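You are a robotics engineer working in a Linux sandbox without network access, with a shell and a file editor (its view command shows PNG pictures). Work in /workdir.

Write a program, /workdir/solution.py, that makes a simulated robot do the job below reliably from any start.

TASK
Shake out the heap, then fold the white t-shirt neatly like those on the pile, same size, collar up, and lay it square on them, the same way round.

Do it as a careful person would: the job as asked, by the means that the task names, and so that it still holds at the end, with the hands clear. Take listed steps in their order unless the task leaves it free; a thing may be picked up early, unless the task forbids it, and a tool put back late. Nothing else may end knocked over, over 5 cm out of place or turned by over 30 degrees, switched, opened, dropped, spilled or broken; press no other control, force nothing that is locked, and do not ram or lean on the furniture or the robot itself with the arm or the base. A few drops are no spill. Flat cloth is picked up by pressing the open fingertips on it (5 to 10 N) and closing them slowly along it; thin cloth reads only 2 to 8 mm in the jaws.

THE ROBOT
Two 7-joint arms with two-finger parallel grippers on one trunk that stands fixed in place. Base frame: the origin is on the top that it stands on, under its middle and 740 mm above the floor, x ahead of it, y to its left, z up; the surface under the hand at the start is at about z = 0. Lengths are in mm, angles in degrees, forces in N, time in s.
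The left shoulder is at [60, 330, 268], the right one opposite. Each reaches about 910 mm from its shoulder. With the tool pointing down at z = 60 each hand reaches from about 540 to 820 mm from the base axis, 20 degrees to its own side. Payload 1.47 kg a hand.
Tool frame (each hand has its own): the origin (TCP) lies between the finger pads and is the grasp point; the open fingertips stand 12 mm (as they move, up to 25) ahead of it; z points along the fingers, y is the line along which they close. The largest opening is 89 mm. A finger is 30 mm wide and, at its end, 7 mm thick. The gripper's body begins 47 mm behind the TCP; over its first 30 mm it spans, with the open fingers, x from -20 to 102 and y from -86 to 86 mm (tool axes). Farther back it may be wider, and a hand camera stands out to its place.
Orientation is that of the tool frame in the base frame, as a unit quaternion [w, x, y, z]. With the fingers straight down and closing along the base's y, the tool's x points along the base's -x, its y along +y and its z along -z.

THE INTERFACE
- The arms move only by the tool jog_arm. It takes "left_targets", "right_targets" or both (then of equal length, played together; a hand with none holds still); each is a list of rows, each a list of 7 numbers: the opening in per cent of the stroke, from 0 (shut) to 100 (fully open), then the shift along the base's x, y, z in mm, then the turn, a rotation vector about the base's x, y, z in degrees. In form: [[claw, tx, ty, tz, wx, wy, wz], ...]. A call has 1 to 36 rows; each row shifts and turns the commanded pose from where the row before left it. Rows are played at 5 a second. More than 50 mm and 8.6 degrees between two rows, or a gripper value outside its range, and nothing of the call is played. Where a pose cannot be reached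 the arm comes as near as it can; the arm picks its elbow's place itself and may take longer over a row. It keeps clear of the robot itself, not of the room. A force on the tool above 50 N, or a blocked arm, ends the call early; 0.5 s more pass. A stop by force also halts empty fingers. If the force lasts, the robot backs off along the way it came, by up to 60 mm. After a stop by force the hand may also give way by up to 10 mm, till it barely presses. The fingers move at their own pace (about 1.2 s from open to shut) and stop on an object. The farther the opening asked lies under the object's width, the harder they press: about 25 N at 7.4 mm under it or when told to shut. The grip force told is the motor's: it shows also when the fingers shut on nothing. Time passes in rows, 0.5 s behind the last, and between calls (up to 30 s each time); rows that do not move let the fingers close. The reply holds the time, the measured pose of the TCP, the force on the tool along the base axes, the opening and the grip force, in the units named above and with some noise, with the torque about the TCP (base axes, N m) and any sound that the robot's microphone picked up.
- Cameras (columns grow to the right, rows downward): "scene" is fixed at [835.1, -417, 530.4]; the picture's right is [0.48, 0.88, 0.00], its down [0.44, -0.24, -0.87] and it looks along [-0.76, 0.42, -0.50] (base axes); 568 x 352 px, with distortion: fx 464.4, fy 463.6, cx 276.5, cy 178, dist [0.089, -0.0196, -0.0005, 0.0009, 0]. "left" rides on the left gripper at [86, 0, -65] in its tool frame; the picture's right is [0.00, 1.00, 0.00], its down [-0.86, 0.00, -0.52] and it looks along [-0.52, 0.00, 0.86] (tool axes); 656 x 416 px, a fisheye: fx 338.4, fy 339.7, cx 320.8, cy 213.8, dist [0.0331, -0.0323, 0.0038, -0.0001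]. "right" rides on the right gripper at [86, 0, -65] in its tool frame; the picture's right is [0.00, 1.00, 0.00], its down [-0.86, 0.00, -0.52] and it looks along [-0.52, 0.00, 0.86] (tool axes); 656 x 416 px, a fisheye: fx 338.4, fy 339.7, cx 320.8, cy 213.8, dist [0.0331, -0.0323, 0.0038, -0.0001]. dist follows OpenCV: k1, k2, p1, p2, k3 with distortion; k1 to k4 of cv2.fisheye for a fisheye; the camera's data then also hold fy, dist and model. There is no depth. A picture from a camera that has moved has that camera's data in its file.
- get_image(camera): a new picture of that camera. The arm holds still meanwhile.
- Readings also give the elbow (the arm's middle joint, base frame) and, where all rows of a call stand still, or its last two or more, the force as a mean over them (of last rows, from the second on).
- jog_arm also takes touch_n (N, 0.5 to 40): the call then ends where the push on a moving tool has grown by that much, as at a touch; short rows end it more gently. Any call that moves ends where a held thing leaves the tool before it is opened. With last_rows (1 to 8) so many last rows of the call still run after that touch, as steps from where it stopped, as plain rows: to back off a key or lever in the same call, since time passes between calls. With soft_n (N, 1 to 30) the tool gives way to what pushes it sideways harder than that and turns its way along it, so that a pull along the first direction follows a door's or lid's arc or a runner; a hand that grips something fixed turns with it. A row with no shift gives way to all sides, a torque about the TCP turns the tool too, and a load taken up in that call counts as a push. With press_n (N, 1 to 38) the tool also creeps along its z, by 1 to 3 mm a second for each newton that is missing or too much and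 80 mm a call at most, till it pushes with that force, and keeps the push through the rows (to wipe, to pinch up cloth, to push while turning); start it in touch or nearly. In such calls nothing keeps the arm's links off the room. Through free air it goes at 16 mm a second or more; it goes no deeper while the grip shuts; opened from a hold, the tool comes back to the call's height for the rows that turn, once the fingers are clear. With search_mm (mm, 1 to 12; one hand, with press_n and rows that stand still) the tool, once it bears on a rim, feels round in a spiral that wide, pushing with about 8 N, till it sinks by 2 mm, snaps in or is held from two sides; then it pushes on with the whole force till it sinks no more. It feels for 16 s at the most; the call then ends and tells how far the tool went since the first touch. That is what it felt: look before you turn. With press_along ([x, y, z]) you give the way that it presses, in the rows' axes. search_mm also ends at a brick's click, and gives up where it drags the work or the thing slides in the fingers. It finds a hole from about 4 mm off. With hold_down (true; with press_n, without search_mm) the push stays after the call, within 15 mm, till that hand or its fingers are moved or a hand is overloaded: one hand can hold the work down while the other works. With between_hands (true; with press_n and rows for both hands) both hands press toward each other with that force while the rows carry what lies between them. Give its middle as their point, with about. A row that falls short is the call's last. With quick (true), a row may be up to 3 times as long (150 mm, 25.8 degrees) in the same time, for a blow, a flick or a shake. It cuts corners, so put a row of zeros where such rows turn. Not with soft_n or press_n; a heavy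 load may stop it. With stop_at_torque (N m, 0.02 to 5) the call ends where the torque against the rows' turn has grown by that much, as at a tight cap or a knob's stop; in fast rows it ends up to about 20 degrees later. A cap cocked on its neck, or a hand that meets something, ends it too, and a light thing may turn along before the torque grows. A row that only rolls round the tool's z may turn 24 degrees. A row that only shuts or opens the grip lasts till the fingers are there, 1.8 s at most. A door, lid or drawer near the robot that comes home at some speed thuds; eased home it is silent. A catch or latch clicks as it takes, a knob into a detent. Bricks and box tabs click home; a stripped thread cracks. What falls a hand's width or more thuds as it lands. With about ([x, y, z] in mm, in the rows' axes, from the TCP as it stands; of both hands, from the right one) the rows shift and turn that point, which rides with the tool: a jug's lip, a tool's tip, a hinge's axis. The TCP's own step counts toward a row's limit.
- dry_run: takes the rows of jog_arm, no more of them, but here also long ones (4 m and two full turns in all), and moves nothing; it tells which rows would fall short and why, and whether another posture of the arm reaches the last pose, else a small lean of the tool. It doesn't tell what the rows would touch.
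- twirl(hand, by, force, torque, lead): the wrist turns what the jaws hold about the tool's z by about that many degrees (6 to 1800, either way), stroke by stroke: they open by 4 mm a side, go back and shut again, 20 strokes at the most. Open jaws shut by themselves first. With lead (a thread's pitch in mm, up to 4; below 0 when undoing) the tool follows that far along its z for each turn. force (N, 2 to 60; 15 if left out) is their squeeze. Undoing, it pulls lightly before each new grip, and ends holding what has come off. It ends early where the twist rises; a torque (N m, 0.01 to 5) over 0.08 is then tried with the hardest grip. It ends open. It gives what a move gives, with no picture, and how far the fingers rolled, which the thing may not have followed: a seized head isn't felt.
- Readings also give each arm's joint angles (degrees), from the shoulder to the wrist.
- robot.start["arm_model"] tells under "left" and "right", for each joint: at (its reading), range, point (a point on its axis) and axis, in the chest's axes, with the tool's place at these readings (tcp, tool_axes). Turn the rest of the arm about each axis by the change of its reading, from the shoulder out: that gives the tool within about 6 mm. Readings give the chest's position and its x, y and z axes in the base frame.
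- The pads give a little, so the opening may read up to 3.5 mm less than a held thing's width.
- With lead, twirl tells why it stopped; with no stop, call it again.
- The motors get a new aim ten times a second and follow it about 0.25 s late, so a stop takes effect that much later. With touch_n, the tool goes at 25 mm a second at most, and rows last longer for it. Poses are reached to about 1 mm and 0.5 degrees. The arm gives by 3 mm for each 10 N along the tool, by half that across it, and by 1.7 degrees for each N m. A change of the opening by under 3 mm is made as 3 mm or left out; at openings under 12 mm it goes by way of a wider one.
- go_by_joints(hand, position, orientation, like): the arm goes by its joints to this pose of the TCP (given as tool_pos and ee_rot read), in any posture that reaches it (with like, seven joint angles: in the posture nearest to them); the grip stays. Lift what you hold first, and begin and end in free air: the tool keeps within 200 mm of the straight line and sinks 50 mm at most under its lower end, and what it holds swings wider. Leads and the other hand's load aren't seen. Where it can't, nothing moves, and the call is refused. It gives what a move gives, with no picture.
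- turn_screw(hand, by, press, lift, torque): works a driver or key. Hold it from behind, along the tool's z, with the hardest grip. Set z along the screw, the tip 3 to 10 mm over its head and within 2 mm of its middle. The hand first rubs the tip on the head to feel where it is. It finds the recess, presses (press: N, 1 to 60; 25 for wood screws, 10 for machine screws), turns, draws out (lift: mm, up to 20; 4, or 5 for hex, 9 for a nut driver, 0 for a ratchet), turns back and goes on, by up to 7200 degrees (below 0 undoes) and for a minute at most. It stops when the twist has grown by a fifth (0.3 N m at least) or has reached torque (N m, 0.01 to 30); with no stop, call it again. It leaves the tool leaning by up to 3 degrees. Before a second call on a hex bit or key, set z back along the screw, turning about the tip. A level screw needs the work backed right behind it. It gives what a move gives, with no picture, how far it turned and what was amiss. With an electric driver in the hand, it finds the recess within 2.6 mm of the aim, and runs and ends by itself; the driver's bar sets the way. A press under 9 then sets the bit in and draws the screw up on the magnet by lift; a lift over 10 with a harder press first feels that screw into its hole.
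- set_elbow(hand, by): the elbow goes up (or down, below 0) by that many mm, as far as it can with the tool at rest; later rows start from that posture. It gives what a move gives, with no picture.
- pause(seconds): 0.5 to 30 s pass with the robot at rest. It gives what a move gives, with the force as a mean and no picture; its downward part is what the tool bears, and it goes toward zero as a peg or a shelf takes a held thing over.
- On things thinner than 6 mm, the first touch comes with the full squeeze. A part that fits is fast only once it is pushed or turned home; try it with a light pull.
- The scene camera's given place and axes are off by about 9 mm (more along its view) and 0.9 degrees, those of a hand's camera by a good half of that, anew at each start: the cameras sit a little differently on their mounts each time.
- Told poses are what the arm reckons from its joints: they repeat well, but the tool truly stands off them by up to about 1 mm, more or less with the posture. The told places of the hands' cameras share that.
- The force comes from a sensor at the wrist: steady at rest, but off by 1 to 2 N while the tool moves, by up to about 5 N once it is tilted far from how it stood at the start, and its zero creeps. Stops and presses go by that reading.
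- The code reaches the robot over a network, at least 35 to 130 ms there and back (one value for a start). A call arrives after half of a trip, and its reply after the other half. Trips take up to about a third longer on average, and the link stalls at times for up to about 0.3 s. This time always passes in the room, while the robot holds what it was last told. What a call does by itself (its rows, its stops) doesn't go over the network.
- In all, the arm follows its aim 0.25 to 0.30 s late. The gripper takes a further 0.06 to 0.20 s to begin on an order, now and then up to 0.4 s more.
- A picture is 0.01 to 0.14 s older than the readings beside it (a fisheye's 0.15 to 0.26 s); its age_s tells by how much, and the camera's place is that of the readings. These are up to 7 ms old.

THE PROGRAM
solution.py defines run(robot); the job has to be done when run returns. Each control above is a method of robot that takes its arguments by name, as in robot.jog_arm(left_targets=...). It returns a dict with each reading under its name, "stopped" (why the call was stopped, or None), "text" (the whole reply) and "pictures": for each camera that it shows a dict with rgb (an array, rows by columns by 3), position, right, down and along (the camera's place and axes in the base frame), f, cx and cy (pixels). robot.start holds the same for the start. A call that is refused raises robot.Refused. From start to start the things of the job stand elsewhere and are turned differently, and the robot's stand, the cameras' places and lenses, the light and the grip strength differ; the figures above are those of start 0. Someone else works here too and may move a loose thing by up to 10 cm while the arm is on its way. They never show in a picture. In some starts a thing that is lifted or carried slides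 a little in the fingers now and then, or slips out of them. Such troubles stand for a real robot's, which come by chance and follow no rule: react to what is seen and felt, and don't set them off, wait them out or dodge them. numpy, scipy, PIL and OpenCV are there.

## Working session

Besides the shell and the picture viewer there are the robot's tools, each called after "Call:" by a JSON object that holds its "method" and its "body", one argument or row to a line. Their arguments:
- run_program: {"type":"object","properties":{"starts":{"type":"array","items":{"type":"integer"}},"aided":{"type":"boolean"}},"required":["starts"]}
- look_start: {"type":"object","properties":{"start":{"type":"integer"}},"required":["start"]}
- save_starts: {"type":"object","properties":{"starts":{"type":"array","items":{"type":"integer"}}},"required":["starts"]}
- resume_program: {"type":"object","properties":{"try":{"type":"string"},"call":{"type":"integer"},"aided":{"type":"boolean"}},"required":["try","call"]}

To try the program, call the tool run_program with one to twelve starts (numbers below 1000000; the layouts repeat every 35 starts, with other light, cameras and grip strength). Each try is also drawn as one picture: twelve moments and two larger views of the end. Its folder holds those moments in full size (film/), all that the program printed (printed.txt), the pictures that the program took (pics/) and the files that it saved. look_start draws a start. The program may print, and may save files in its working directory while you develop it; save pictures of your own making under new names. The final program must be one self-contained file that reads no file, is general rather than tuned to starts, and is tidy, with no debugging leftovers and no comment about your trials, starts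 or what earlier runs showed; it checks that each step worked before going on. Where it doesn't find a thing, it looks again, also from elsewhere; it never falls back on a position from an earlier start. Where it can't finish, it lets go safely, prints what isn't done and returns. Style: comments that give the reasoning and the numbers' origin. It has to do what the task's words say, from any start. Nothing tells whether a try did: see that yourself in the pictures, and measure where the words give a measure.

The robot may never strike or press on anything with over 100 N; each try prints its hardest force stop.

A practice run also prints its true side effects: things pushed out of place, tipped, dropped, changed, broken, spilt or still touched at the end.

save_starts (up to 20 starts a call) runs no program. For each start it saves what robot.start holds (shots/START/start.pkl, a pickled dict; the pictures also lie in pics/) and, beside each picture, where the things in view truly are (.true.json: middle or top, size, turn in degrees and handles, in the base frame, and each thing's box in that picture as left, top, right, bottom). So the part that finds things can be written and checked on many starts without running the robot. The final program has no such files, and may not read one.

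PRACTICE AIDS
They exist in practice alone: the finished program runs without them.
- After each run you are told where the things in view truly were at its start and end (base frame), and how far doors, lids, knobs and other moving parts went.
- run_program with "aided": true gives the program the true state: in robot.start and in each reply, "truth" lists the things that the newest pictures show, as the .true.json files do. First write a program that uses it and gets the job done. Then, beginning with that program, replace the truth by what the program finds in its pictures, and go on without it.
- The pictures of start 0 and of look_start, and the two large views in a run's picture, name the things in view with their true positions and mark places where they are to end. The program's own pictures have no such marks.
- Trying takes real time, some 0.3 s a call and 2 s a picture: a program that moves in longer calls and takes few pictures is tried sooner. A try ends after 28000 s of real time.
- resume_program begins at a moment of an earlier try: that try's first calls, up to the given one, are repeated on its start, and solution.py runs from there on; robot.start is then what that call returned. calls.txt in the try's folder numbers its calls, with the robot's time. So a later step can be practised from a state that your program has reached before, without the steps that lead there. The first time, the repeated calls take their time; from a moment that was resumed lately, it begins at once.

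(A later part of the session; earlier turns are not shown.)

```bash
cd /workdir; cat src/45_plans.py
```

```text
# ---------------------------------------------------------------- planning
FINGER = 25.0           # the shut fingertips stand this far under the TCP
PINCH_HEIGHT = 42.0     # of the TCP over flat cloth, before it feels down to it
HOVER = 130.0           # of the TCP while an empty hand passes over cloth
SAFE_GAP = 5.0          # the balls are fuller than the links, so a small gap between them will do
AMPLE_GAP = 25.0        # more room than this is not sought
# The tilts that a hand may have while it pinches, and afterwards.
TILTS = [(0, 0), *((side * first, side * later) for side in (1, -1) for first, later in ((14, 14), (14, 28), (28, 28)))]

# A place to pinch: the direction along which the jaws close, the height of what the cloth
# lies on, by how many degrees the closing direction may be off, and by how many the hand
# leans so that the finger on that side is the lower one.
Spot = namedtuple("Spot", "point closing ground skews dip", defaults=(0.0, (0, -25, 25), 0))
# `over` and `start` hold a pose for each hand: before it goes down to the cloth, and after.
Plan = namedtuple("Plan", "worth over start stops")


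def rests(hand, room):
    """High poses out of the other arm's way, on several headings from the shoulder."""
    side = np.sign(SHOULDER[hand][1])
    poses = np.array([[*(SHOULDER[hand][:2] + 320 * way(side * a)), 520, 180 + side * a, *(5 * way(side * a))]
                      for a in (0, -15, 20, 45, -35, 70)])
    return poses[room_for(hand, poses, room)[0] > SAFE_GAP]


def detours(hand, begin, goal, room):
    """Poses by way of which a hand may go: on the straight line, and above or inward of its ends."""
    poses = [*np.linspace(begin, goal, 4)[1:3]]
    for pose in (begin, goal):
        poses += [[*pose[:2], max(pose[2], 330), *pose[3:]],
                  [*(pose[:2] + [400, 0]) / 2, max(pose[2], 200), pose[3], 0, 0]]
    poses = eased(hand, poses, room)
    return poses[room_for(hand, poses, room)[0] > 0]


def route(chains, angles, begin, goal, room, refused):
    """Moves by the joints, [(hand, pose)], that take the hands in turn from their poses to their
    goals, if need be by way of detours and rests. An A* search; gives None without a way."""
    poses = {hand: [begin[hand], goal[hand], *rests(hand, room), *detours(hand, begin[hand], goal[hand], room)]
             for hand in HANDS}
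    places = {hand: [angles[hand]] + [chains[hand].angles_for(pose) for pose in poses[hand][1:]] for hand in HANDS}
    there = {hand: np.abs(goal[hand] - begin[hand]).max() < 3 for hand in HANDS}

    def seconds(hand, a, b):
        return 0 if a == b or there[hand] and (a, b) == (0, 1) else 1 + np.abs(places[hand][a] - places[hand][b]).max() / 50

    @cache
    def swept(hand, a, b):
        track, posture = chains[hand].sweep(places[hand][a], places[hand][b])
        gaps, balls = room_for(hand, track, room, posture)
        # go_by_joints would seek another way if this one strayed 200 mm or sank by 50.
        strays = norm(track[:, :3] - np.linspace(track[0, :3], track[-1, :3], len(track)))
        lowest = min(track[0, 2], track[-1, 2])
        return np.minimum.reduce([gaps, 190 - strays, track[:, 2] - max(lowest - 45, min(lowest, HOVER) - 20)]), balls

    queue, seen = [(0, 0, (0, 0), ())], set()
    while queue:
        _, cost, state, moves = heappop(queue)
        if not any(seconds(hand, k, 1) for hand, k in zip(HANDS, state)):
            return [(hand, poses[hand][k]) for hand, k in moves]
        if state not in seen:
            seen.add(state)
            for side, hand in enumerate(HANDS):
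                standing = swept(OTHER[hand], state[1 - side], state[1 - side])[1][:1]
                for k in range(1, len(poses[hand])):
                    gaps, balls = swept(hand, state[side], k)
                    gaps = np.minimum(gaps, between(balls, standing))
                    lack = min(AMPLE_GAP, gaps[0], gaps[-1] if k == 1 else np.inf) - gaps.min()
                    ends = np.append(poses[hand][state[side]], poses[hand][k])
                    if gaps.min() > min(0, gaps[0]) - 12 and all(norm(ends - other) > 10 for other in refused):
                        after = (k, state[1]) if side == 0 else (state[0], k)
                        spent = cost + seconds(hand, state[side], k) + (max(lack, 0) / 8) ** 2
                        left = sum(seconds(other, j, 1) for other, j in zip(HANDS, after))
                        heappush(queue, (spent + left, spent, after, (*moves, (hand, k))))
    return None


def ways_for(hand, spot, path, room, tilts, skews):
    """The ways in which a hand can pinch a spot and follow a path: costs and stops for each.

    A hand may tilt about its line of closing, since both fingertips then still touch. A path's
    rows are poses, with the yaw counted from the pinch's, and the share of tilt and dip that stays."""
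    options = np.reshape([(skew, *tilt, yaw) for skew in skews for tilt in tilts
                          for yaw in yaws_for(hand, spot.point, spot.closing + skew)], (-1, 4))
    rows = np.array([*([*spot.point, spot.ground + height, 0, 0, 0, 1] for height in (HOVER, PINCH_HEIGHT)), *path], float)
    skew, first, later, yaw = options.T[..., None]
    tilt, closing = np.where(np.arange(len(rows)) < 2, first, later), spot.closing + skew + rows[:, 3]
    stops = np.repeat(rows[None, :, :6], len(options), 0)
    stops[..., 3] += yaw
    stops[..., 4:] += rows[:, 6:] * (tilt[..., None] * way(closing + 90) - spot.dip * way(closing))
    costs = np.abs(options - [0, 0, 0, 180 + heading(hand, spot.point)]) @ [0.3, 0, 0.4, 0.02]
    costs += np.maximum(np.abs(first[:, 0]) - 14, 0)        # more tilted, only a corner of each finger takes cloth
    clear = room_for(hand, stops[:, 1], room)[0] > SAFE_GAP
    wanted, costs = stops[clear], costs[clear]
    stops = eased(hand, wanted, room)
    stops[:, 1] = wanted[:, 1]
    # Any other lean twists the cloth in the fingers.
    costs += 0.15 * norm(stops - wanted).max(1) + 0.3 * np.maximum(norm(stops[..., 4:]).max(1) - 35, 0)
    for pose in room.shunned:
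        costs += 20 * (norm(stops - pose).min(1) < 20)
    return costs, stops


def plan_for(tasks, room):
    """The best plan for {hand: (spot, path)}, or None. A hand without a task gets out of the way."""
    count = 2 + len(next(iter(tasks.values()))[1])
    rows = np.linspace(0, count - 1, 4 * count - 3)
    blend = np.maximum(0, 1 - np.abs(rows[:, None] - np.arange(count)))     # from stops to rows
    best = None
    for plain in (True, False):         # upright hands first; most often they will do
        ways = []
        for hand in HANDS:
            if hand in tasks:
                spot, path = tasks[hand]
                costs, stops = ways_for(hand, spot, path, room, *((TILTS[:1], (0,)) if plain else (TILTS, spot.skews)))
            else:
                stops = np.repeat(rests(hand, room)[:, None], count, 1)
                costs = 0.1 * np.arange(len(stops))
            gaps, balls = room_for(hand, blend @ stops, room)
            gaps = gaps.min(1) if hand in tasks else np.full(len(stops), AMPLE_GAP)
            clear = gaps > SAFE_GAP
            ways.append((costs[clear], stops[clear], gaps[clear], balls[clear].astype(np.float32)))
            if not clear.any():
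                break
        else:
            costs, stops, gaps, balls = zip(*ways)
            gap = np.minimum(between(balls[0][:, None], balls[1][None]).min(-1), np.minimum.outer(*gaps))
            worth = np.where(gap > SAFE_GAP, np.minimum(gap, AMPLE_GAP) - np.add.outer(*costs), -np.inf)
            chosen = np.unravel_index(worth.argmax(), worth.shape)
            if worth[chosen] > (best.worth if best else -np.inf):
                poses = {hand: options[k] for hand, options, k in zip(HANDS, stops, chosen)}
                best = Plan(worth[chosen], {hand: poses[hand][0] for hand in HANDS},
                            {hand: poses[hand][1] for hand in tasks},
                            [{hand: poses[hand][k] for hand in tasks} for k in range(2, count)])
        if best and best.worth > 10:
            break
    return best


def best_of(plans):
    return max((plan for plan in plans if plan), key=lambda plan: plan.worth, default=None)


def best_laying(frames, planner, count=6):
    """Weighs room for the cloth against room for the arms; gives (plan, frame) or None."""
    tried = ((spare, planner(frame), frame) for spare, frame in frames)
    found = list(islice((item for item in tried if item[1]), count))
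    return max(found, key=lambda item: 0.5 * min(item[0], 25) + item[1].worth)[1:] if found else None


def layings(pinched, lying, hanging, room):
    """Where cloth may be laid, the roomiest first: [(room in mm, frame)].

    A frame's origin is where the hands end and its v the way they drag. In it are given the
    points to be pinched next, the cloth's outline, and where it hangs before it touches."""
    origins = GRID[::8, ::8][room.workable[::8, ::8] > -10]
    found = []
    for angle in range(0, 360, 10):
        turned = Frame([0, 0], angle)
        spare = np.min([weight * sample(layer, origins[:, None] + turned.at(*np.transpose(points))).min(1)
                        for layer, points, weight in ((room.workable, pinched, 1), (room.free, lying, 1),
                                                      (room.airy, hanging, 2))], 0)
        chosen = []
        for k in np.argsort(-spare)[:150]:
            if spare[k] > -25 and len(chosen) < 6 and all(norm(origins[k] - origins[j]) > 30 for j in chosen):
                chosen.append(k)
        found += [(spare[k], Frame(origins[k], angle)) for k in chosen]
    return sorted(found, key=lambda item: -item[0])


def descent(hang, run_up=50.0):
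    """(v, height) of the hands that lay hanging cloth down, ending at v = 0.

    Going forward as far as down lays the cloth without slack. The start is flatter, so that
    the lower end is already dragged as it touches and cannot tuck under."""
    top = hang + FINGER
    return [(-hang - run_up, top + 10 + run_up / 2), (-hang + 60, top - 45), (-0.45 * hang, 0.47 * hang + FINGER),
            (-45, 65), (0, FINGER + 6)]


HEM_SPAN = 2 * HALF_BODY - 32       # between the hands, when they hold the hem's corners
LIFTED = 3      # so many stops of a laying bring the cloth to where it hangs ready


def lifting(begin, frame, hang, ground=0.0):
    """(point, share of the turn, height) of the stops that lift cloth from a ground this high
    and lay it along a frame."""
    (first, top), *down = descent(hang)
    ready = frame.at(0, first)
    return [(begin, 0, ground + 150), ((begin + ready) / 2, 0.5, max(0.8 * top, min(top, 330))), (ready, 1, top),
            *((frame.at(0, v), 1, height) for v, height in down)]


def two_handed(spots, frame, side, stages, room):
    """Takes two spots, the left hand's first, and ends with that hand on this side of the frame.

    The hands turn with the line between them, so nothing twists. A stage is (that line's middle,
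    share of the turn, height, its length, how far the hands lean ahead, share of their tilt)."""
    # The arms cannot cross, so the line from the right hand to the left one stays within
    # 125 degrees of +y.
    before, after = (wrap(angle - 90) for angle in (angle_of(spots[0].point - spots[1].point), frame.angle + 90 * side))
    if max(abs(before), abs(after)) > 125:
        return None
    turn = after - before
    return plan_for({hand: (spot, [[*(middle + half * span * way(90 + before + share * turn)), height, share * turn,
                                    *(-lean * frame.along), tilt] for middle, share, height, span, lean, tilt in stages])
                     for hand, spot, half in zip(HANDS, spots, (0.5, -0.5))}, room)


def laying_plan(spots, span, hang, frame, room, sides=(1, -1)):
    """Lifts the cloth by two spots, stretches it to a span and lays it along a frame."""
    left, right = (spot.point for spot in spots)
    stages = lifting((left + right) / 2, frame, hang)
    stages = [(middle, share, height, apart, 0, 1 - share)
              for part, apart in ((stages[:LIFTED], min(norm(left - right), span)), (stages[LIFTED - 1:], span))
              for middle, share, height in part]
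    return best_of(two_handed(spots, frame, side, stages, room) for side in sides)


def dragging_plan(hand, spot, hang, frame, room):
    """Lifts the cloth by one spot and draws it out along the frame, the pinched tip ahead."""
    stages = lifting(spot.point, frame, hang, spot.ground)
    turn = wrap(frame.angle - spot.closing, 180)
    return plan_for({hand: (spot, [[*point, height, share * turn, 0, 0, 1 - share]
                                   for point, share, height in stages])}, room)


def turning_plan(spots, landings, room, lean=20):
    """Two hands turn an edge over, in an arc about the line midway to where it lands."""
    paths = []
    for spot, landing in zip(spots, landings):
        move = landing - spot.point
        paths.append([[*(spot.point + share * move), FINGER + 8 + rise * norm(move) / 2, 0,
                       *(-tilt * lean * unit(move)), 1]
                      for share, rise, tilt in ((0.03, 0.2, 0), (0.2, 0.6, 0), (0.5, 0.8, 0.3),
                                                (0.8, 0.5, 0.7), (1, 0.06, 1))])
    return best_of(plan_for(dict(zip(hands, zip(spots, paths))), room) for hands in (HANDS, HANDS[::-1]))


def flap_plan(shirt, side, places, folds, room):
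    """Folds one side in. `places` are the (|u|, v) to pinch, `folds` the |u| of the fold there."""
    return turning_plan([Spot(shirt.at(side * u, v), shirt.angle + 90) for u, v in places],
                        [shirt.at(side * (2 * fold - u), v) for (u, v), fold in zip(places, folds)], room)


def halving_plan(shirt, places, reach, room):
    """Folds the hem's half over. `places` are the (u, v) to pinch; they land at `reach` - v, and a
    little farther apart, so that the hem does not sag."""
    return turning_plan([Spot(shirt.at(u, v), shirt.angle + 180, 0, (0, -20, 20), 6) for u, v in places],
                        [shirt.at(u + 4 * np.sign(u), reach - v) for u, v in places], room)


def ease_of_folding(shirt, room):
    """The worth of the hardest of the steps that follow, for a shirt that lies in this frame."""
    def plans():
        yield halving_plan(shirt, [(-83, 8), (83, 8)], SHIRT_LENGTH + OVERSHOOT, room)
        for side in (1, -1):
            yield flap_plan(shirt, side, [(200, 360), (HALF_BODY - 8, 20)], (107, 116), room)
        yield best_rolling(Packet(Frame(shirt.at(0, 372), shirt.angle), length=260), room)

    worths = [plan.worth for plan in takewhile(bool, plans())]
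    return min(worths) if len(worths) == 4 else -np.inf


def folding_places(room):
    """Where the shirt can be laid out by its hem and then be folded, the best first:
    [(worth, frame of that laying, the sides of it on which the left hand can be)]."""
    places = []
    pinched = [(side * u, -v) for side in (1, -1) for u, v in ((HALF_BODY - 8, 20), (200, 360))]
    for spare, frame in layings(pinched, SHIRT * [1, -1], curtain(SHIRT_LENGTH), room):
        if sum(frame.angle == other.angle for _, other, _ in places) < 2 and len(places) < 24:
            corners = hem_at(frame)
            sides = [side for side in (1, -1)
                     if laying_plan(corners[::side], HEM_SPAN, SHIRT_LENGTH, frame, room, [side])]
            ease = ease_of_folding(Frame(frame.origin, frame.angle + 180), room) if sides else -np.inf
            if ease > -np.inf:
                places.append((ease + 0.4 * min(spare, 25), frame, sides))
    return sorted(places, key=lambda place: -place[0])


def hem_at(frame):
    """The spots at the hem's corners, once the hem is laid in this frame."""
    return [Spot(frame.at(side * HEM_SPAN / 2, 0), frame.angle) for side in (1, -1)]


def curtain(hang):
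    """Where the shirt hangs between two hands before it is laid."""
    return [(u, descent(hang)[0][0]) for u in np.linspace(-170, 170, 5)]


def hand_orders(spots, room):
    """The orders (left, right) in which the two hands can take two spots."""
    return [pair for pair in (spots, spots[::-1])
            if plan_for({hand: (spot, []) for hand, spot in zip(HANDS, pair)}, room)]


def same_face_side(pair, body):
    """The side of a laying's frame on which the left hand keeps the same face up.

    `body` is the direction in which the cloth now extends from the pair of spots."""
    return int(np.sign(wrap(body - angle_of(pair[0].point - pair[1].point))))


def hem_laying(spots, body, turn_over, places, room):
    """The best (plan, frame, whether it turns the shirt over) that lays the shirt out for folding.

    `turn_over` is true, false, or None if it may be either."""
    found = []
    pairs = hand_orders(spots, room)
    for worth, frame, sides in places:
        for pair, side in product(pairs, sides):
            turns = side != same_face_side(pair, body)
            plan = turn_over in (None, turns) and laying_plan(pair, HEM_SPAN, SHIRT_LENGTH, frame, room, [side])
            if plan:
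                found.append((worth + 0.3 * plan.worth, (plan, frame, turns)))
        if len(found) > 2:
            break
    return max(found, key=lambda item: item[0])[1] if found else None


def hem_shifting(spots, body, turn_over, places, room):
    """Like hem_laying, but a laying of the lower part only, from which hem_laying can go on.

    As the arms cannot cross, turning the shirt over mostly needs the hands to swap corners."""
    hang = 280      # enough for the hem to be recognized again
    pairs = hand_orders(spots, room)
    frames = layings([(-160, 0), (160, 0)], list(product((-170, 170), (-100, -220))), curtain(hang), room)
    for _, frame in sorted(frames, key=lambda item: abs(wrap(item[1].angle - 90, 180)) + 0.2 * abs(item[1].origin[1])
                           - min(item[0], 30)):
        for pair, side in product(pairs, (1, -1)):
            plan = laying_plan(pair, HEM_SPAN, hang, frame, room, [side])
            turns = side != same_face_side(pair, body)
            left_to_turn = None if turn_over is None else turn_over != turns
            if plan and hem_laying(hem_at(frame), frame.angle + 180, left_to_turn, places, room):
                return plan, frame, turns
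    return None


# The shirt once it is folded: its frame (at its middle, v toward the collar), its size, and the
# v of its open end at the two corners. The sizes given here serve for plans made ahead.
Packet = namedtuple("Packet", "frame width length ends", defaults=(206.0, 240.0, (112.0, 112.0)))
OVERSHOOT = 0.0    # the hem is laid this far beyond the collar; rolling over takes it back
GRIP_IN = 18.0      # from a side of the folded shirt to the middle of the fingers at its corner
ROLL = ((0, 150, 0), (110, 190, 5), (190, 212, 15), (270, 205, 20), (380, 90, 25), (430, 41, 25))
ENDING = ((-22, 60, -10), (-2, 28, -25), (0, 8, -30))
TRAIL = 165.0       # from a pulling hand to the point of the folded shirt that does not slide sideways


def corners_of(packet):
    return packet.frame.at(np.array([-1, 1, 1, -1]) * packet.width / 2, np.array([-1, -1, 1, 1]) * packet.length / 2)


def rolling_plan(packet, back, room):
    """Turns the folded shirt over by its fold: drags it back this far, then leads the fold over
    the open end. Gives the plan and the shirt afterwards.

    The hands stay so low that the open end lies on the table till it flips; hanging free, its
    folded-in sides would open."""
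    frame, fold = packet.frame, 13 - packet.length / 2
    spots = [Spot(frame.at(side * (packet.width / 2 - GRIP_IN), fold), frame.angle + 180, 6, (0, -12, 12), 10) for side in (1, -1)]
    arc = [(-30, 80, 0), *((v - back, height, lean) for v, height, lean in ROLL)]
    rolled = Packet(Frame(frame.at(0, fold + ROLL[-1][0] - 95 - back), frame.angle + 180))
    if sample(room.free, [*corners_of(rolled), *(corners_of(packet)[:2] - back * frame.along)]).min() < 0:
        return None, rolled
    paths = [[[*(spot.point + v * frame.along), height, 0, *(-lean * frame.along), 1] for v, height, lean in arc]
             for spot in spots]
    return best_of(plan_for(dict(zip(hands, zip(spots, paths))), room) for hands in (HANDS, HANDS[::-1])), rolled


def best_rolling(packet, room):
    """The roll that does best, counting the way to the pile from where it ends."""
    plans = []
    for back in (210, 290, 140):
        plan, rolled = rolling_plan(packet, back, room)
        if plan and all(plan.worth > other.worth for other in plans):
            onward = stacking_plan(rolled, room) or staging_plan(rolled, room, 6)
            plans += [plan._replace(worth=min(plan.worth, onward.worth))] if onward else []
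    return best_of(plans)


def carrying_plan(packet, goal, room, onto=0.0, lean=0, run_up=10):
    """Lifts the folded shirt by the corners of its open end and lays it in another frame.

    So both ends of each folded-in side are held, and it hangs as a closed pouch. The outer
    fingers dip to the table, or they would pass over the lowest layers. `leans` tell how far
    the hands lean ahead as the laying begins and as it ends."""
    frame, half = packet.frame, packet.width / 2 - GRIP_IN
    points = frame.at([half, -half], np.array(packet.ends) - 18)
    ground = PILE_TOP * (sample(room.off_pile, points).min() < 10)
    spots = [Spot(point, frame.angle, ground + 6, (0, -10, 10), 4 if ground else 12) for point in points]
    held = np.mean(packet.ends) - 18 - 19       # closing takes in 19 mm more
    hang, floor = held + packet.length / 2, onto + FINGER
    # (v, height, lean): along the hanging curve at which the lying part is about to slide.
    (first, top, _), *down = ((held + v, floor + height, tipped) for v, height, tipped in (
        (-hang - run_up, hang + 12, 0), (-0.65 * hang, 0.8 * hang, 0), (-0.31 * hang, 0.52 * hang, 0), *ENDING))
    begin, ready, span = frame.at(0, held), goal.at(0, first), norm(points[0] - points[1]) + 2
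    high = top + max(ground - onto, 0)
    stages = [(begin, 0, high, span, 0, 1), ((begin + ready) / 2, 0.5, high, span, lean / 2, 1), (ready, 1, top, span, lean, 1),
              *((goal.at(0, v), 1, height, span, tipped + lean * share, 1)
                for (v, height, tipped), share in zip(down, (0.7, 0.3, 0, 0, 0, 0)))]
    askew = Frame(goal.origin, goal.angle + angle_of(points[0] - points[1]) - frame.angle - 90)    # as the corners are
    return best_of(two_handed(spots[::side], askew, side, stages, room) for side in (1, -1))


def trailed(angle, path):
    """The direction in which the folded shirt trails after a pull along a path, given the one
    before; and the widest angle between the two on the way."""
    widest = 0
    for move in np.diff(path, axis=0):
        off = wrap(angle - angle_of(move))
        angle += 2 * np.degrees(np.arctan(np.tan(np.radians(off / 2)) * np.exp(-norm(move) / TRAIL))) - off
        widest = max(widest, abs(off))
    return angle, widest


def fold_corner(packet, side):
    """A corner of the fold, and the direction of the diagonal that ends there."""
    corner = packet.frame.at(side * packet.width / 2, -packet.length / 2)
    return corner, angle_of(corner - packet.frame.origin)


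def pulling_plan(packet, room, outermost=None):
    """Pulls the shirt, which lies partly on the pile, into place by a corner of its fold.

    There one pinch gets all layers, and the shirt follows like a trailer; a bend in the way turns
    it. `outermost` gives the outline's true corner for a direction."""
    options = []
    for side in (1, -1):
        (corner, diagonal), (goal, wanted) = (fold_corner(k, side) for k in (packet, Packet(room.pile.frame)))
        begin = (outermost(diagonal) if outermost else corner) - 26 * way(diagonal)
        end = goal - 44 * way(wanted)       # closing takes in 18 mm more
        for bend in np.arange(-0.4, 0.41, 0.05):
            via = (begin + end) / 2 + bend * norm(end - begin) * way(angle_of(end - begin) + 90)
            turn, widest = trailed(diagonal, [begin, via, end]) - np.array([diagonal, 0])
            askew = abs(wrap(packet.frame.angle + turn - room.pile.frame.angle))
            if widest < 70:         # pulled more sideways than that, the cloth folds over
                options.append((2 * askew + (widest / 25) ** 2, begin, via, end, diagonal, turn))
    if not options:
        return None
    cost, begin, via, end, diagonal, turn = min(options, key=lambda option: option[0])
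    low, rise = PILE_TOP + 46, min(0.35 * norm(end - begin), 70)
    path = [[*begin, low, 0, 0, 0, 1], [*via, low + rise, turn / 2, 0, 0, 1], [*end, low, turn, 0, 0, 1]]
    plan = plan_for({room.pile.hand: (Spot(begin, diagonal, PILE_TOP + 4, (0, -20, 20)), path)}, room)
    return plan and plan._replace(worth=plan.worth - cost)


def stations(room):
    """Where the folded shirt may be put down on its way, about as the pile lies; the best first."""
    outline = corners_of(Packet(Frame([0, -90], 90)))
    frames = layings(outline[2:], outline, [(0, -230)], room)
    frames.sort(key=lambda item: 0.3 * abs(wrap(item[1].angle - room.pile.frame.angle))
                + 0.05 * abs(item[1].origin[1]) - min(item[0], 50))
    chosen = {}
    for _, frame in frames:     # one for each direction
        chosen.setdefault(frame.angle, Frame(frame.at(0, -90), frame.angle))
    return list(chosen.values())


def landings(room):
    """The best ways to lay the shirt on the pile: [(cost, frame, lean of the hands)].

    Where the farther hand does not reach, it is laid short, for the nearer one to pull it on."""
    pile, far = room.pile.frame, SHOULDER[OTHER[room.pile.hand]][:2]
    options = [(shift, Frame(pile.origin + shift * unit(far - pile.origin), pile.angle)) for shift in (0, 6, 12)]
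    for side, pull, askew in product((1, -1), (40, 60, 80, 100, 125, 150, 180, 210), (0, -15, 15, -30, 30)):
        goal, diagonal = fold_corner(Packet(pile), side)
        way_in = diagonal + askew
        turn = askew - 2 * np.degrees(np.arctan(np.tan(np.radians(askew / 2)) * np.exp(pull / TRAIL)))
        corner = fold_corner(Packet(Frame([0, 0], pile.angle + turn)), side)[0]
        options.append((50 + 0.08 * pull + 0.15 * abs(turn), Frame(goal - pull * way(way_in) - corner, pile.angle + turn)))
    # Nearly level, a hand reaches 930 mm at the most.
    options = [(cost, frame) for cost, frame in sorted(options, key=lambda option: option[0])
               if norm(corners_of(Packet(frame))[:2] - far).min() < 930]
    for start in room.stations[:8]:
        found = []
        for cost, frame in options[:24]:
            if len(found) < 3 and (cost < 50 or not found and pulling_plan(Packet(frame), room)):
                plans = [(carrying_plan(Packet(start), frame, room, PILE_TOP + 10, lean), lean) for lean in (0, 25)]
                found += sorted(((plan.worth - cost, cost, frame, lean) for plan, lean in plans if plan),
                                key=lambda item: -item[0])[:1]
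        if found:
            return [item[1:] for item in sorted(found, key=lambda item: -item[0])[:3]]
    return []


def stacking_plan(packet, room):
    plans = ((carrying_plan(packet, frame, room, PILE_TOP + 10, lean), cost - room.landings[0][0])
             for cost, frame, lean in room.landings)
    return best_of(plan and plan._replace(worth=plan.worth - cost) for plan, cost in plans)


def staging_plan(packet, room, tries=40):
    """Carries the shirt to a place on the table from which it gets to the pile; that second pinch
    counts as much as no room at all for an arm."""
    for frame in room.stations[:tries]:
        plan = carrying_plan(packet, frame, room)
        onward = plan and stacking_plan(Packet(frame), room)
        if onward:
            return plan._replace(worth=min(plan.worth, onward.worth) - AMPLE_GAP)
    return None
```

```bash
cd /workdir; cat src/70_job.py src/80_run.py
```

```text
# ---------------------------------------------------------------- the job
PATIENCE = 1000.0       # s; until then, a result that is not neat is done over


class Job:
    def __init__(self, robot):
        self.arms = Arms(robot)
        self.room = self.eye = None
        self.misses = 0         # pinches in a row that took nothing; the next takes more
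        self.mount = {hand: np.zeros(6) for hand in HANDS}

    # ------------------------------------------------------------ looking
    def shot(self, hand):
        return Shot(self.arms.picture(hand), self.arms.poses(), hand, self.mount[hand])

    def pile_in(self, shot):
        return find_pile(Map(shot, PILE_TOP, self.room.table), self.room.table)

    def views(self, *places):
        """Shots from those of the places (arguments of `view`) that the arm can get to."""
        for place in places:
            with suppress(Trouble):
                yield self.view(*place)

    def survey(self):
        """Finds the table, what stands on it and round it, and the true place of one hand's camera."""
        self.arms.take_view_posture()
        shots = {hand: self.shot(hand) for hand in HANDS}
        self.room = self.arms.room = Room(list(shots.values()))
        pile = self.pile_in(shots["left"]) or self.pile_in(shots["right"])
        for self.eye in HANDS:
            y = SHOULDER[self.eye][1]
            pile = pile or next(filter(None, map(self.pile_in, self.views([[330, y]], [[400, y / 2], 520]))), None)
        if not pile:
            raise GiveUp("the pile is not to be seen")
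        self.room.set_pile(pile)
        # The hand nearer to the pile will take the shirt there, and its camera does the looking.
        self.eye = pile.hand
        if not self.calibrate(shots[self.eye]):
            self.calibrate(self.look_at_pile())
        # Leaning back, the camera sees the table's rear edge.
        back = list(islice(self.views([[330, 0], 500, -8], [[360, SHOULDER[self.eye][1] / 3], 500, -8]), 1))
        shot = self.view([300, 0])
        self.room = self.arms.room = Room([shot, *back, shots[self.eye].remounted(self.mount[self.eye])])
        self.room.set_pile(self.pile_in(shot) or pile)

    def hold_eye(self, pose):
        """Takes the eye's hand to a pose and the other arm as far from it as it goes; tells if it can."""
        pose = eased(self.eye, pose, self.room)
        options = [{self.eye: pose, OTHER[self.eye]: rest} for rest in rests(OTHER[self.eye], self.room)]
        gaps = [clearance({hand: np.array([poses[hand]] * 2) for hand in HANDS}, self.room).min() for poses in options]
        for poses, gap in zip(options, gaps):
            if gap > max(SAFE_GAP, min(max(gaps), AMPLE_GAP) - 5):
                self.arms.travel(poses)
                if self.arms.claw[self.eye] < 100:      # wide open, the fingers hide least
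                    self.arms.set_claws([self.eye], 100)
                return True
        return False

    def view(self, point, height=630, lean=25):
        """A shot from over this point; leaning by 31 degrees, the camera would look straight down."""
        if not self.hold_eye([*point, height, 180, lean, 0]):
            raise Trouble("the arms cannot get into place for a look")
        return self.shot(self.eye)

    def calibrate(self, first):
        """Fits the eye's mount to the pile's print, seen in this shot and more; tells if it could."""
        hand, side = self.eye, -np.sign(SHOULDER[self.eye][1])
        ink = (self.pile_in(first) or self.room.pile).ink
        out = heading(hand, ink)
        sightings = [(first, print_dots(first, ink))]
        # Views near and far, with the hand turned both ways and the print in different parts
        # of the picture: (turn, height, shift toward the middle, shift outward, lean).
        for turn, height, inward, outward, lean in ((90, 400, 240, 0, 25), (90, 150, 120, 0, 0),
                                                    (-45, 150, 0, 0, 0), (-90, 380, 0, 80, 0)):
            point = ink + inward * way(out + 90 * side) + outward * way(out)
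            if self.hold_eye([*point, height, heading(hand, point) + 180 + side * turn, *(lean * way(out))]):
                shot = self.shot(hand)
                sightings.append((shot, print_dots(shot, ink)))
        count = max(len(dots) for _, dots in sightings)
        sightings = [(shot, dots) for shot, dots in sightings if len(dots) == count]
        mount = camera_mount(sightings) if count > 1 and len(sightings) > 2 else None
        say('calib', len(sightings), count, FITS and np.round(FITS[-1].x[:7], 1).tolist(), FITS and float(np.abs(FITS[-1].fun).max()))
        if mount is not None:
            self.mount[hand] = mount
        return mount is not None

    def note_pile(self, shot, least=0.0):
        """Updates the pile's place, if the shot shows it bare and at least this far from the known one."""
        known, pile = self.room.pile, self.pile_in(shot)
        if pile and abs(pile.light - known.light) < 0.12 and abs(pile.width / known.width - 1) < 0.05 \
                and abs(pile.length / known.length - 1) < 0.05:
            moved = norm(pile.corners() - known.corners()).max()
            if moved >= least:
                self.room.set_pile(pile)
            if moved > 20:
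                self.room.places = self.room.landings = None

    def look(self, height=6):
        """The shirt as it lies now; if it is not all in view, from other places too."""
        cloth = None
        points = [[300, 0], [330, -200], [330, 200]]
        for point in points:
            shot = self.view(point)
            self.note_pile(shot, 12)
            with suppress(Trouble):
                cloth = Cloth(Map(shot, height, self.room.table), self.room)
                if cloth.whole or point is not points[0]:
                    return cloth
                points[1] = np.clip(cloth.middle - [40, 0], [240, -230], [400, 230])
        if cloth:
            return cloth
        raise GiveUp("the white shirt is not to be seen")

    def look_at_pile(self):
        return self.view(self.room.pile.frame.origin - [30, 0], 480)

    # ------------------------------------------------------------ handling
    def pinch(self, plan, opening=50, least=1.0):
        """Sets the plan's hands on the cloth and gathers at least this much (mm) between their fingers."""
        hands = list(plan.start)
        say('  pinch', float(plan.worth), *[(h[0], np.round(p).astype(int).tolist()) for h, p in plan.start.items()])
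        try:
            self.arms.travel(plan.over)
            self.arms.set_claws(hands, min(opening + 12 * self.misses, 90))
            self.arms.move([plan.start])
            press = dict(press_n=7, press_along=[0, 0, -1])
            for _ in range(3):      # each call sinks by some 25 mm
                self.arms.jog({hand: [STILL] * 7 for hand in hands}, **press)
                if all(self.arms.force(hand)[2] > 3 for hand in hands):
                    break
            for _ in range(3):      # a fold that pops out of the closing jaws ends the call
                with suppress(Slipped):
                    self.arms.set_claws(hands, 0, **press)
                    break
        except Trouble:
            self.room.shunned += plan.start.values()
            raise
        if not all(self.arms.holds(hand, least) for hand in hands):
            self.misses += 1
            self.arms.set_claws(hands, 35)
            self.arms.rise(hands)
            raise Missed("a pinch took no cloth")
        self.misses = 0
        return hands

    def check_hold(self, hands):
        if not all(map(self.arms.holds, hands)):
            raise Slipped("the shirt slipped out of a hand")

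    def carry(self, stops, step=46.0):
        try:
            self.arms.move(stops, step)
        except Trouble:
            if all(map(self.arms.holds, stops[-1])):        # not a slip, so the way is at fault
                self.room.shunned += stops[-1].values()
            raise
        self.check_hold(stops[-1])

    def let_go(self, hands, away, way_out=((12, 10), (20, 95))):
        """Opens a little and leaves in the direction `away`, off the cloth's edge, by (run, rise)."""
        self.arms.set_claws(hands, 35)
        poses = self.arms.poses()
        for share in (1, 0.6, 0):       # less far, if something is in the way
            stops = [{hand: eased(hand, poses[hand] + [*(share * run * way(away)), rise, 0, 0, 0], self.room)
                      for hand in hands} for run, rise in way_out]
            gaps = clearance(tracks_through(poses, stops), self.room)
            if gaps.min() > min(gaps[0], 0) - 8:
                break
        self.arms.move(stops)

    def set_down(self):
        """After a mishap: whatever is still held goes down on the table, and the hands open."""
        holding = [hand for hand in HANDS if self.arms.holds(hand) and self.arms.pose(hand)[2] > HOVER + 20][:1]
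        self.arms.set_claws([hand for hand in HANDS if hand not in holding], 50)
        for hand in holding:
            point = GRID.reshape(-1, 2)[self.room.workable.argmax()]
            pose = eased(hand, [*point, HOVER, heading(hand, point) + 180, 0, 0], self.room)
            with suppress(Trouble):
                self.arms.travel({hand: pose, OTHER[hand]: rests(OTHER[hand], self.room)[0]})
            self.arms.set_claws([hand], 50)
        with suppress(Trouble):
            self.arms.rise(HANDS)

    def insist(self, faults):
        """Starts over for any fault, as long as there is time for that."""
        if faults and self.arms.reading["time"] < PATIENCE:
            raise Trouble(", ".join(faults))

    def shake(self, hands, direction):
        """Quick strokes to and fro, which make folds and sleeves fall out."""
        poses = self.arms.poses()
        stroke = max((np.array([*(length * way(direction)), 0, 0, 0, 0]) for length in (70, -70)),
                     key=lambda shift: min(SAFE_GAP, clearance(
                         tracks_through(poses, [{hand: poses[hand] + shift for hand in hands}]), self.room).min()))
        self.arms.jog({hand: [stroke, STILL, -stroke, STILL] * 2 for hand in hands}, quick=True)
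        self.check_hold(hands)

    def stretch(self, hands, longest):
        """Parts the hands until the cloth between them is taut (it gives about 0.1 N a mm)."""
        line = self.arms.pose(hands[0])[:2] - self.arms.pose(hands[1])[:2]
        span, line = norm(line), unit(line)
        while span < longest - 6:
            pull = (self.arms.force(hands[1]) - self.arms.force(hands[0]))[:2] @ line / 2
            if pull > 1.8:
                return span - 6
            step = min(16 if pull < 0.8 else 8, (longest - span) / 2)
            poses = self.arms.poses()
            self.carry([{hand: eased(hand, poses[hand] + [*(side * step * line), 0, 0, 0, 0], self.room)
                         for hand, side in zip(hands, (1, -1))}])
            span += 2 * step
        return span

    def lay(self, plan, frame):
        """Lifts the shirt, stretches it if two hands hold it, shakes it and lays it down."""
        say('lay to', frame.origin, frame.angle)
        hands = self.pinch(plan)
        self.carry(plan.stops[:LIFTED])
        down = plan.stops[LIFTED:]
        if len(hands) == 2:
            line = down[-1]["left"][:2] - down[-1]["right"][:2]
            inward = np.array([*((norm(line) - self.stretch(hands, norm(line))) / 2 * unit(line)), 0, 0, 0, 0])
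            say('  span', float(norm(line) - 2 * norm(inward)))
            down = [{"left": stop["left"] - inward, "right": stop["right"] + inward} for stop in down]
        self.shake(hands, frame.angle)
        self.carry(down)
        self.let_go(hands, frame.angle)
        return frame

    def handle(self, plan, opening, least=1.0, way_out=((12, 10), (20, 95))):
        """Pinches, follows a plan, and leaves in the direction of its last move."""
        if not plan:
            raise Trouble("the arms cannot do the next step where the shirt lies")
        hands = self.pinch(plan, opening, least)
        self.carry(plan.stops, 38)
        self.let_go(hands, angle_of(sum(plan.stops[-1][hand] - plan.stops[-2][hand] for hand in hands)), way_out)

    def plan_ahead(self, folding=False):
        """Works out, backward from the pile, where the steps before can take place."""
        room = self.room
        if not room.landings:
            room.stations = stations(room)
            room.landings = landings(room)
        if folding and room.landings and not room.places:
            room.places = folding_places(room)
        if not room.landings or folding and not room.places:
            raise GiveUp("there is no room to fold the shirt and take it to the pile")

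    # ------------------------------------------------------------ shaking out
    def draw_out(self, cloth, tips):
        """Lifts the shirt by one tip, shakes it and draws it out; what hung lowest then trails."""
        hang = 550      # from a hem corner to the far sleeve
        frames = layings([(0, 0), (0, 60 - hang), (0, 10 - hang)], list(product((-90, 90), (-120, -250, -400))),
                         [(-60, -hang - 50), (60, -hang - 50)], self.room)
        for tip in tips:
            spot = cloth.spot(tip)
            hands = [hand for hand in HANDS if plan_for({hand: (spot, [])}, self.room)]
            found = best_laying(frames[:80], lambda frame: best_of(
                dragging_plan(hand, spot, hang, frame, self.room) for hand in hands))
            if found:
                return self.lay(*found)
        raise GiveUp("no part of the shirt can be reached")

    def spread(self, cloth, tips):
        """Lays the shirt from two of its tips, stretched; gives the frame, or None if it cannot."""
        hang = 370      # under the line between two corners
        spots = [cloth.spot(tip) for tip in tips]
        pairs = hand_orders(spots, self.room)
        for span in (540, 480):     # the diagonal; failing room for that, from sleeve to sleeve
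            frames = layings([(span / 2 - 15, 0), (15 - span / 2, 0), (150, 20 - hang), (-150, 20 - hang)],
                             list(product((-160, 0, 160), (-100, -250, -hang))), curtain(hang), self.room)
            found = best_laying(frames, lambda frame: best_of(
                laying_plan(pair, span, hang, frame, self.room) for pair in pairs), 12)
            if found:
                return self.lay(*found)
        return None

    def can_fold(self, shirt):
        """Whether the shirt lies nearly as well for what follows as in the best place."""
        self.plan_ahead(folding=True)
        ease = ease_of_folding(shirt, self.room)
        say('  ease', float(ease), 'best', float(self.room.places[0][0]))
        return ease > self.room.places[0][0] - 45

    def lay_by_hem(self, cloth, shirt, face_up):
        """Lays the shirt out by its hem, face down if its face is known. Gives the frame, or
        None if it cannot, and whether the face is up afterwards."""
        self.plan_ahead(folding=True)
        task = (cloth.hem_spots(shirt), shirt.angle, face_up, self.room.places, self.room)
        found = hem_laying(*task)
        say('hem', shirt.origin, shirt.angle, 'face_up', face_up, 'ink', len(cloth.ink), 'direct', bool(found), len(self.room.places))
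        found = found or hem_shifting(*task)
        if not found:
            return None, None
        plan, frame, turns = found
        say('  turns', turns)
        self.lay(plan, frame)
        return frame, None if face_up is None else face_up != turns

    def shake_out(self):
        """Gets the shirt to lie flat and face down where it can be folded.

        What hangs lowest from one tip is a corner, and what hangs lowest from that is the
        corner opposite. Held by those two, a third corner hangs lowest; with the farther of
        the two it makes the pair of sleeves or of hem corners. Laid from the sleeves, the hem
        shows, and laid from the hem, the shirt lies flat."""
        laid, face_up, done, self.misses = None, None, [], 0
        while len(done) < 16 and self.misses < 6:
            cloth = self.look()
            shirt, likeness = find_hem(cloth)
            say('state', float(likeness), done)
            if likeness > 0.86 and cloth.lies_flat(shirt):
                face_up = len(cloth.ink) > 40
                if not face_up and self.can_fold(shirt):
                    return shirt
            with suppress(Missed):
                step, frame = "hem", None
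                if likeness > 0.86 and done[-4:] != ["hem"] * 4 and self.misses < 3:
                    frame, face_up = self.lay_by_hem(cloth, shirt, face_up)
                if not frame:
                    face_up = None
                    step, frame = self.unfold(cloth, laid, done)
                laid = frame
                done.append(step)
        raise Trouble("the shirt does not come to lie flat")

    def unfold(self, cloth, laid, done):
        """Spreads the shirt or draws it out, as the last laying allows; gives which, and the frame."""
        tips = []
        if laid:
            tips.append(cloth.farthest(laid.angle + 180))
            ends = [cloth.farthest(laid.angle + turn) for turn in ((0,) if done[-1] == "draw" else (70, -70))]
            other = max(ends, key=lambda end: norm(end - tips[0]))
            say('  tips', float(norm(tips[0] - other)))
            corners = done[-1] != "draw" or norm(tips[0] - other) > 480 or done[-3:] == ["draw"] * 3
            if corners and "draw" in done[-6:] and done[-3:] != ["spread"] * 3 and self.misses < 2:
                frame = self.spread(cloth, [tips[0], other])
                if frame:
                    return "spread", frame
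        tips += cloth.tips()
        skipped = self.misses // 2 % len(tips)
        return "draw", self.draw_out(cloth, tips[skipped:] + tips[:skipped])

    # ------------------------------------------------------------ folding
    def persist(self, step, shirt, height):
        """Looks and does a step, again if a pinch takes nothing; someone may have moved the shirt."""
        for _ in range(3):
            with suppress(Missed):
                return step(self.look(height), shirt)
        raise Trouble("the fingers get no hold of the shirt")

    def half_width(self):
        """Of the shirt with its sides folded in; the steps that follow widen it a little."""
        return (self.room.pile.width - 2) / 2

    def fold_side(self, cloth, shirt, side, line):
        """Folds in a side with its sleeve, about the line |u| = `line`."""
        u, v = shirt.of(cloth.edge)
        sleeve = np.clip(v[np.argmax(np.where(v > 260, side * u + 0.1 * v, -np.inf))] - 12, 335, 385)
        corner = cloth.ends(shirt, side * (cloth.side(shirt, side, [40]) - 25))[0][0] + 20
        places = list(zip(cloth.side(shirt, side, [sleeve, corner]) - [10, 6], [sleeve, corner]))
        say('flap', side, np.array(places), line)
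        # Closing the fingers draws the whole shirt toward them, by 7 mm at the sleeve and 16 at the hem.
        self.handle(flap_plan(shirt, side, places, line + np.array([7, 16]), self.room), 50)
        return shirt

    def fold_first_side(self, cloth, shirt):
        hem = cloth.along_sides(shirt, (1, -1), 250)[0]
        return self.fold_side(cloth, Frame(hem.origin, angle_of(cloth.neck(hem) - hem.origin)), 1, self.half_width())

    def fold_second_side(self, cloth, shirt):
        """Parallel to the first; where that is off, width and collar share the error."""
        edge, strays = cloth.along_sides(shirt, (1,), 430)
        shirt = Frame(edge.at(-self.half_width(), 0), edge.angle)
        neck = shirt.of(cloth.neck(shirt))[0]
        say('one flap: stray', float(np.ptp(strays)), 'neck', float(neck), 'other side', cloth.side(shirt, -1, [40, 240]))
        if np.ptp(strays) > 25 or abs(neck) > 25 or not abs(cloth.side(shirt, -1, [40])[0] - HALF_BODY) < 35:
            raise Trouble("the first side is not folded in straight")
        return self.fold_side(cloth, shirt, -1, self.half_width() - neck / 2)

    def fold_hem(self, cloth, shirt):
        """Turns the hem's half over onto the collar's, which is limp and would not stay smooth."""
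        pile = self.room.pile
        shirt, edges = cloth.along_sides(shirt, (1, -1), 430)
        widths, (neck, length) = edges[0] - edges[1], shirt.of(cloth.neck(shirt))
        say('strip', widths[::3], 'neck', float(neck), 'len', float(length))
        if widths.max() > pile.width + 45 or abs(length - SHIRT_LENGTH) > 35:
            raise Trouble("the second side is not folded in")
        if widths.max() > pile.width + 26 or np.median(widths) < pile.width - 22 or abs(neck) > 20:
            self.insist(["the sides are not folded in evenly"])
        across = edges[:, 0] + [-17, 17]
        places = list(zip(across, cloth.ends(shirt, across)[0] + 11))
        self.handle(halving_plan(shirt, places, length + OVERSHOOT, self.room), 56)
        return shirt

    def roll_over(self, cloth, shirt):
        """Brings front and collar to the top. A pinch that reads under 4 mm has not all layers."""
        folded = Folded(cloth, shirt.angle)
        if abs(folded.length - SHIRT_LENGTH / 2) > 50:
            raise Trouble("the hem is not folded over")
        self.plan_ahead()
        self.handle(best_rolling(folded, self.room), 50, 4, ((12, 6), (25, 8), (28, 95)))

    # ------------------------------------------------------------ stacking
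    def carry_folded(self, plan):
        """A pinch that reads under 5.3 mm has only the upper half, and the shirt would unfold.
        On their way out, the inner fingers stroke the pinches' pleats flat."""
        self.handle(plan, 66, 5.3, ((30, 1), (42, 8), (45, 95)))

    def stack(self, cloth, _):
        """Carries the shirt onto the pile; first to a better place, if the arms need that."""
        for may_stage in (True, True, False):
            folded = Folded(cloth)
            self.insist(folded.faults(self.room.pile, 8))
            folded.ends -= 7 * self.misses      # the hem lies hidden, farther in
            self.note_pile(self.look_at_pile())
            self.plan_ahead()
            direct = stacking_plan(folded, self.room)
            plan = best_of([direct, may_stage and staging_plan(folded, self.room)])
            say('stack', direct and float(direct.worth), plan and float(plan.worth))
            self.carry_folded(plan)
            if plan is direct:
                return
            cloth = self.look(16)

    def square_up(self):
        """Looks at the shirt on the pile and brings it into place; gives what is still amiss."""
        pile = self.room.pile
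        for tries_left in (3, 2, 1, 0):
            shot = self.look_at_pile()
            under, cloth = (Cloth(Map(shot, PILE_TOP + rise, self.room.table), self.room, True) for rise in (0, 14))
            frame = pile_under(under.view, under.mask, pile)
            if frame is not pile.frame:
                say('pile was', pile.frame.origin, pile.frame.angle, 'now', frame.origin, frame.angle)
                pile.frame, self.room.landings = frame, None
                self.room.set_pile(pile)
            folded = Folded(cloth)
            faults, off = folded.faults(pile), folded.off_edges(pile)
            if not tries_left or off < 15:
                break
            pull = pulling_plan(folded, self.room, cloth.farthest)
            say('pull', pull and float(pull.worth))
            with suppress(Missed):
                if pull and pull.worth > -10:
                    # On its way out the inner finger strokes the pinch's pleat flat.
                    self.handle(pull, 70, 4, ((8, 4), (45, 6), (50, 90)))
                elif off > 20:
                    self.plan_ahead()
                    self.carry_folded(stacking_plan(folded, self.room))
                else:
                    break
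        return faults + ["it does not lie square on the pile"] * int(off > 22)

    def attempt(self):
        """The whole job, from any state of the shirt; gives what is still amiss."""
        shirt = self.shake_out()
        # Each step checks the one before; the outline lies higher with each fold.
        for step, height in ((self.fold_first_side, 6), (self.fold_second_side, 8), (self.fold_hem, 10),
                             (self.roll_over, 16), (self.stack, 16)):
            shirt = self.persist(step, shirt, height)
        faults = self.square_up()
        self.insist(faults)
        return faults


def run(robot):
    job = Job(robot)
    try:
        job.survey()
        for attempts_left in range(9, -1, -1):
            try:
                faults = job.attempt()
                print("Not done well: " + ", ".join(faults) if faults else "The shirt lies folded on the pile.")
                return
            except (Trouble, robot.Refused, ValueError) as trouble:      # ValueError: a fit to an outline failed
                if not attempts_left or job.arms.reading["time"] > PATIENCE + 300:
                    raise GiveUp(trouble) from None
                print(f"Starting over: {trouble}")
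                say('TROUBLE', __import__('traceback').format_exc()[-500:])
                job.set_down()
    except (GiveUp, Trouble, robot.Refused) as reason:
        say('STOP', __import__('traceback').format_exc()[-500:])
        if job.room and job.room.pile:
            with suppress(Trouble, robot.Refused):
                job.set_down()
        print(f"Not done: the shirt is not folded on the pile ({reason}).")
```

```bash
cd /workdir; cat dev/e41.py; cat dev/var.sh dev/mk.sh; cat dev/t19.py; cat dev/rooms.py; cat dev/ctx.py; ls dev; cat dev/var.py
```

```text
@guarded
def run(robot):
    j,key=resumed(robot,KEY); shirt=Frame(*SHIRT0)
    for step,height in ((j.fold_hem, 10), (j.roll_over, 16))[FIRST:]:
        shirt=j.persist(step,shirt,height)
    folded=Folded(j.look(16))
    plan=best_of(carrying_plan(folded,Frame(o,a),j.room) for o in ([430,0],[400,-40]) for a in GOALS)
    hands=j.pinch(plan,66,5.3); n=len(plan.stops)
    j.carry(plan.stops[:3],38); j.arms.picture('scene')
    j.carry(plan.stops[3:-2],38); j.arms.picture('scene')
    for s in plan.stops[-2:]: j.carry([s],38); j.arms.picture('scene')
    j.arms.set_claws(hands,35); j.arms.picture('scene')
    j.let_go(hands,angle_of(sum(plan.stops[4][h]-plan.stops[3][h] for h in hands)),OUT); j.arms.picture('scene')
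    Folded(j.look(16)); j.arms.picture('scene')
#!/bin/sh
# dev/var.sh eNN "A=1;B=2"
cd /workdir; echo "$2" > dev/var.py; dev/mk.sh dev/ctxdata.py dev/res2.py dev/lib2.py dev/var.py dev/$1.py
#!/bin/sh
cd /workdir; cat src/*.py dev/logp.py "$@" > solution.py; python3 -m py_compile solution.py
import sys,time; sys.path.insert(0,'/workdir/dev')
from rooms import *
for s in map(int,sys.argv[1:]):
    room=room_of(s); t=time.time(); room.stations=S.stations(room); L=S.landings(room); room.landings=L
    p=L and S.best_of(S.stacking_plan(S.Packet(f),room) for f in room.stations[:4])
    far=S.OTHER[room.pile.hand]
    print(s,[(round(c),l) for c,f,l in L],p and (round(p.worth),[np.round(k[far][4:]).astype(int).tolist() for k in p.stops[2:]]),round(time.time()-t),flush=True)
from off import *
def from_dict(C):
    R=S.Room.__new__(S.Room); un=lambda b:np.unpackbits(np.frombuffer(b,np.uint8))[:S.MIDDLE.size].reshape(S.MIDDLE.shape)>0
    R.table=un(C['table']); R.on_table=S.depth_in(R.table); b=un(C['basket']); R.off_basket=-S.depth_in(b) if b.any() else np.full(b.shape,999.); R.walls=[(np.array(o),x) for o,x in C['walls']]; R.shunned=[]; R.places=R.stations=R.landings=None
    p=C['pile']; R.set_pile(S.Pile(S.Frame(p[0],p[1]),p[2],p[3],np.array(p[4]),p[5])); return R
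def room_of(s):
    f=sorted(glob.glob(f'/workdir/runs/*_start{s}/room.pkl'))
    if f: return from_dict(pickle.load(open(f[0],'rb')))
    L=looks(f'/workdir/runs/015_start{s}'); eye=L[-1]['cam']; first=[l for l in L if l['cam']==eye][0]['shot'].remounted(L[-1]['mount'])
    room=S.Room([L[-2]['shot'],L[-1]['shot'],first]); room.set_pile(S.find_pile(S.Map(L[-2]['shot'],40,room.table),room.table) or S.find_pile(S.Map(first,40,room.table),room.table)); return room
# ctx.py 056:33 ... -> dev/ctxdata.py (rooms of those runs, for resumes)
import sys,zlib,base64; sys.path.insert(0,'/workdir/dev')
from off import *
D={}
for a in sys.argv[1:]:
    k,s=a.split(':'); D[a]=pickle.load(open(f'runs/{k}_start{s}/room.pkl','rb'))
D['model']=pickle.load(open('shots/0/start.pkl','rb'))['arm_model']
open('dev/ctxdata.py','w').write('\nimport base64,zlib\nCTX=eval(zlib.decompress(base64.b64decode(%r)).decode())\n'%base64.b64encode(zlib.compress(repr(D).encode(),9)))
bites.py
brief.py
cam.py
ctx.py
ctxdata.py
ctxdata_017.py
design.py
e1.py
e10.py
e11.py
e12.py
e13.py
e14.py
e15.py
e16.py
e17.py
e18.py
e19.py
e2.py
e20.py
e21.py
e22.py
e23.py
e24.py
e25.py
e26.py
e27.py
e28.py
e29.py
e3.py
e30.py
e31.py
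e32.py
e33.py
e34.py
e35.py
e36.py
e37.py
e38.py
e39.py
e4.py
e40.py
e41.py
e5.py
e6.py
ed.py
fake.py
feas.py
feas2.py
fin.py
flaps.py
flat.py
hand.py
ids.py
kin.py
lib0.py
lib1.py
lib2.py
logp.py
mk.sh
off.py
ov.py
pics.py
post.sh
res.py
res2.py
rooms.py
row.py
sheet.py
stackim.py
strips.py
t1.py
t10.py
t11.py
t12.py
t13.py
t14.py
t15.py
t16.py
t17.py
t18.py
t19.py
t2.py
t3.py
t4.py
t5.py
t6.py
t7.py
t8.py
t9.py
tk.py
tow.py
tru.py
var.py
var.sh
vis1.py
zoom.py
KEY='017:11';SHIRT0=([440,200],252);FIRST=0;PATIENCE=0;GOALS=(250,265,280);OUT=((30,1),(42,8),(45,95))
```

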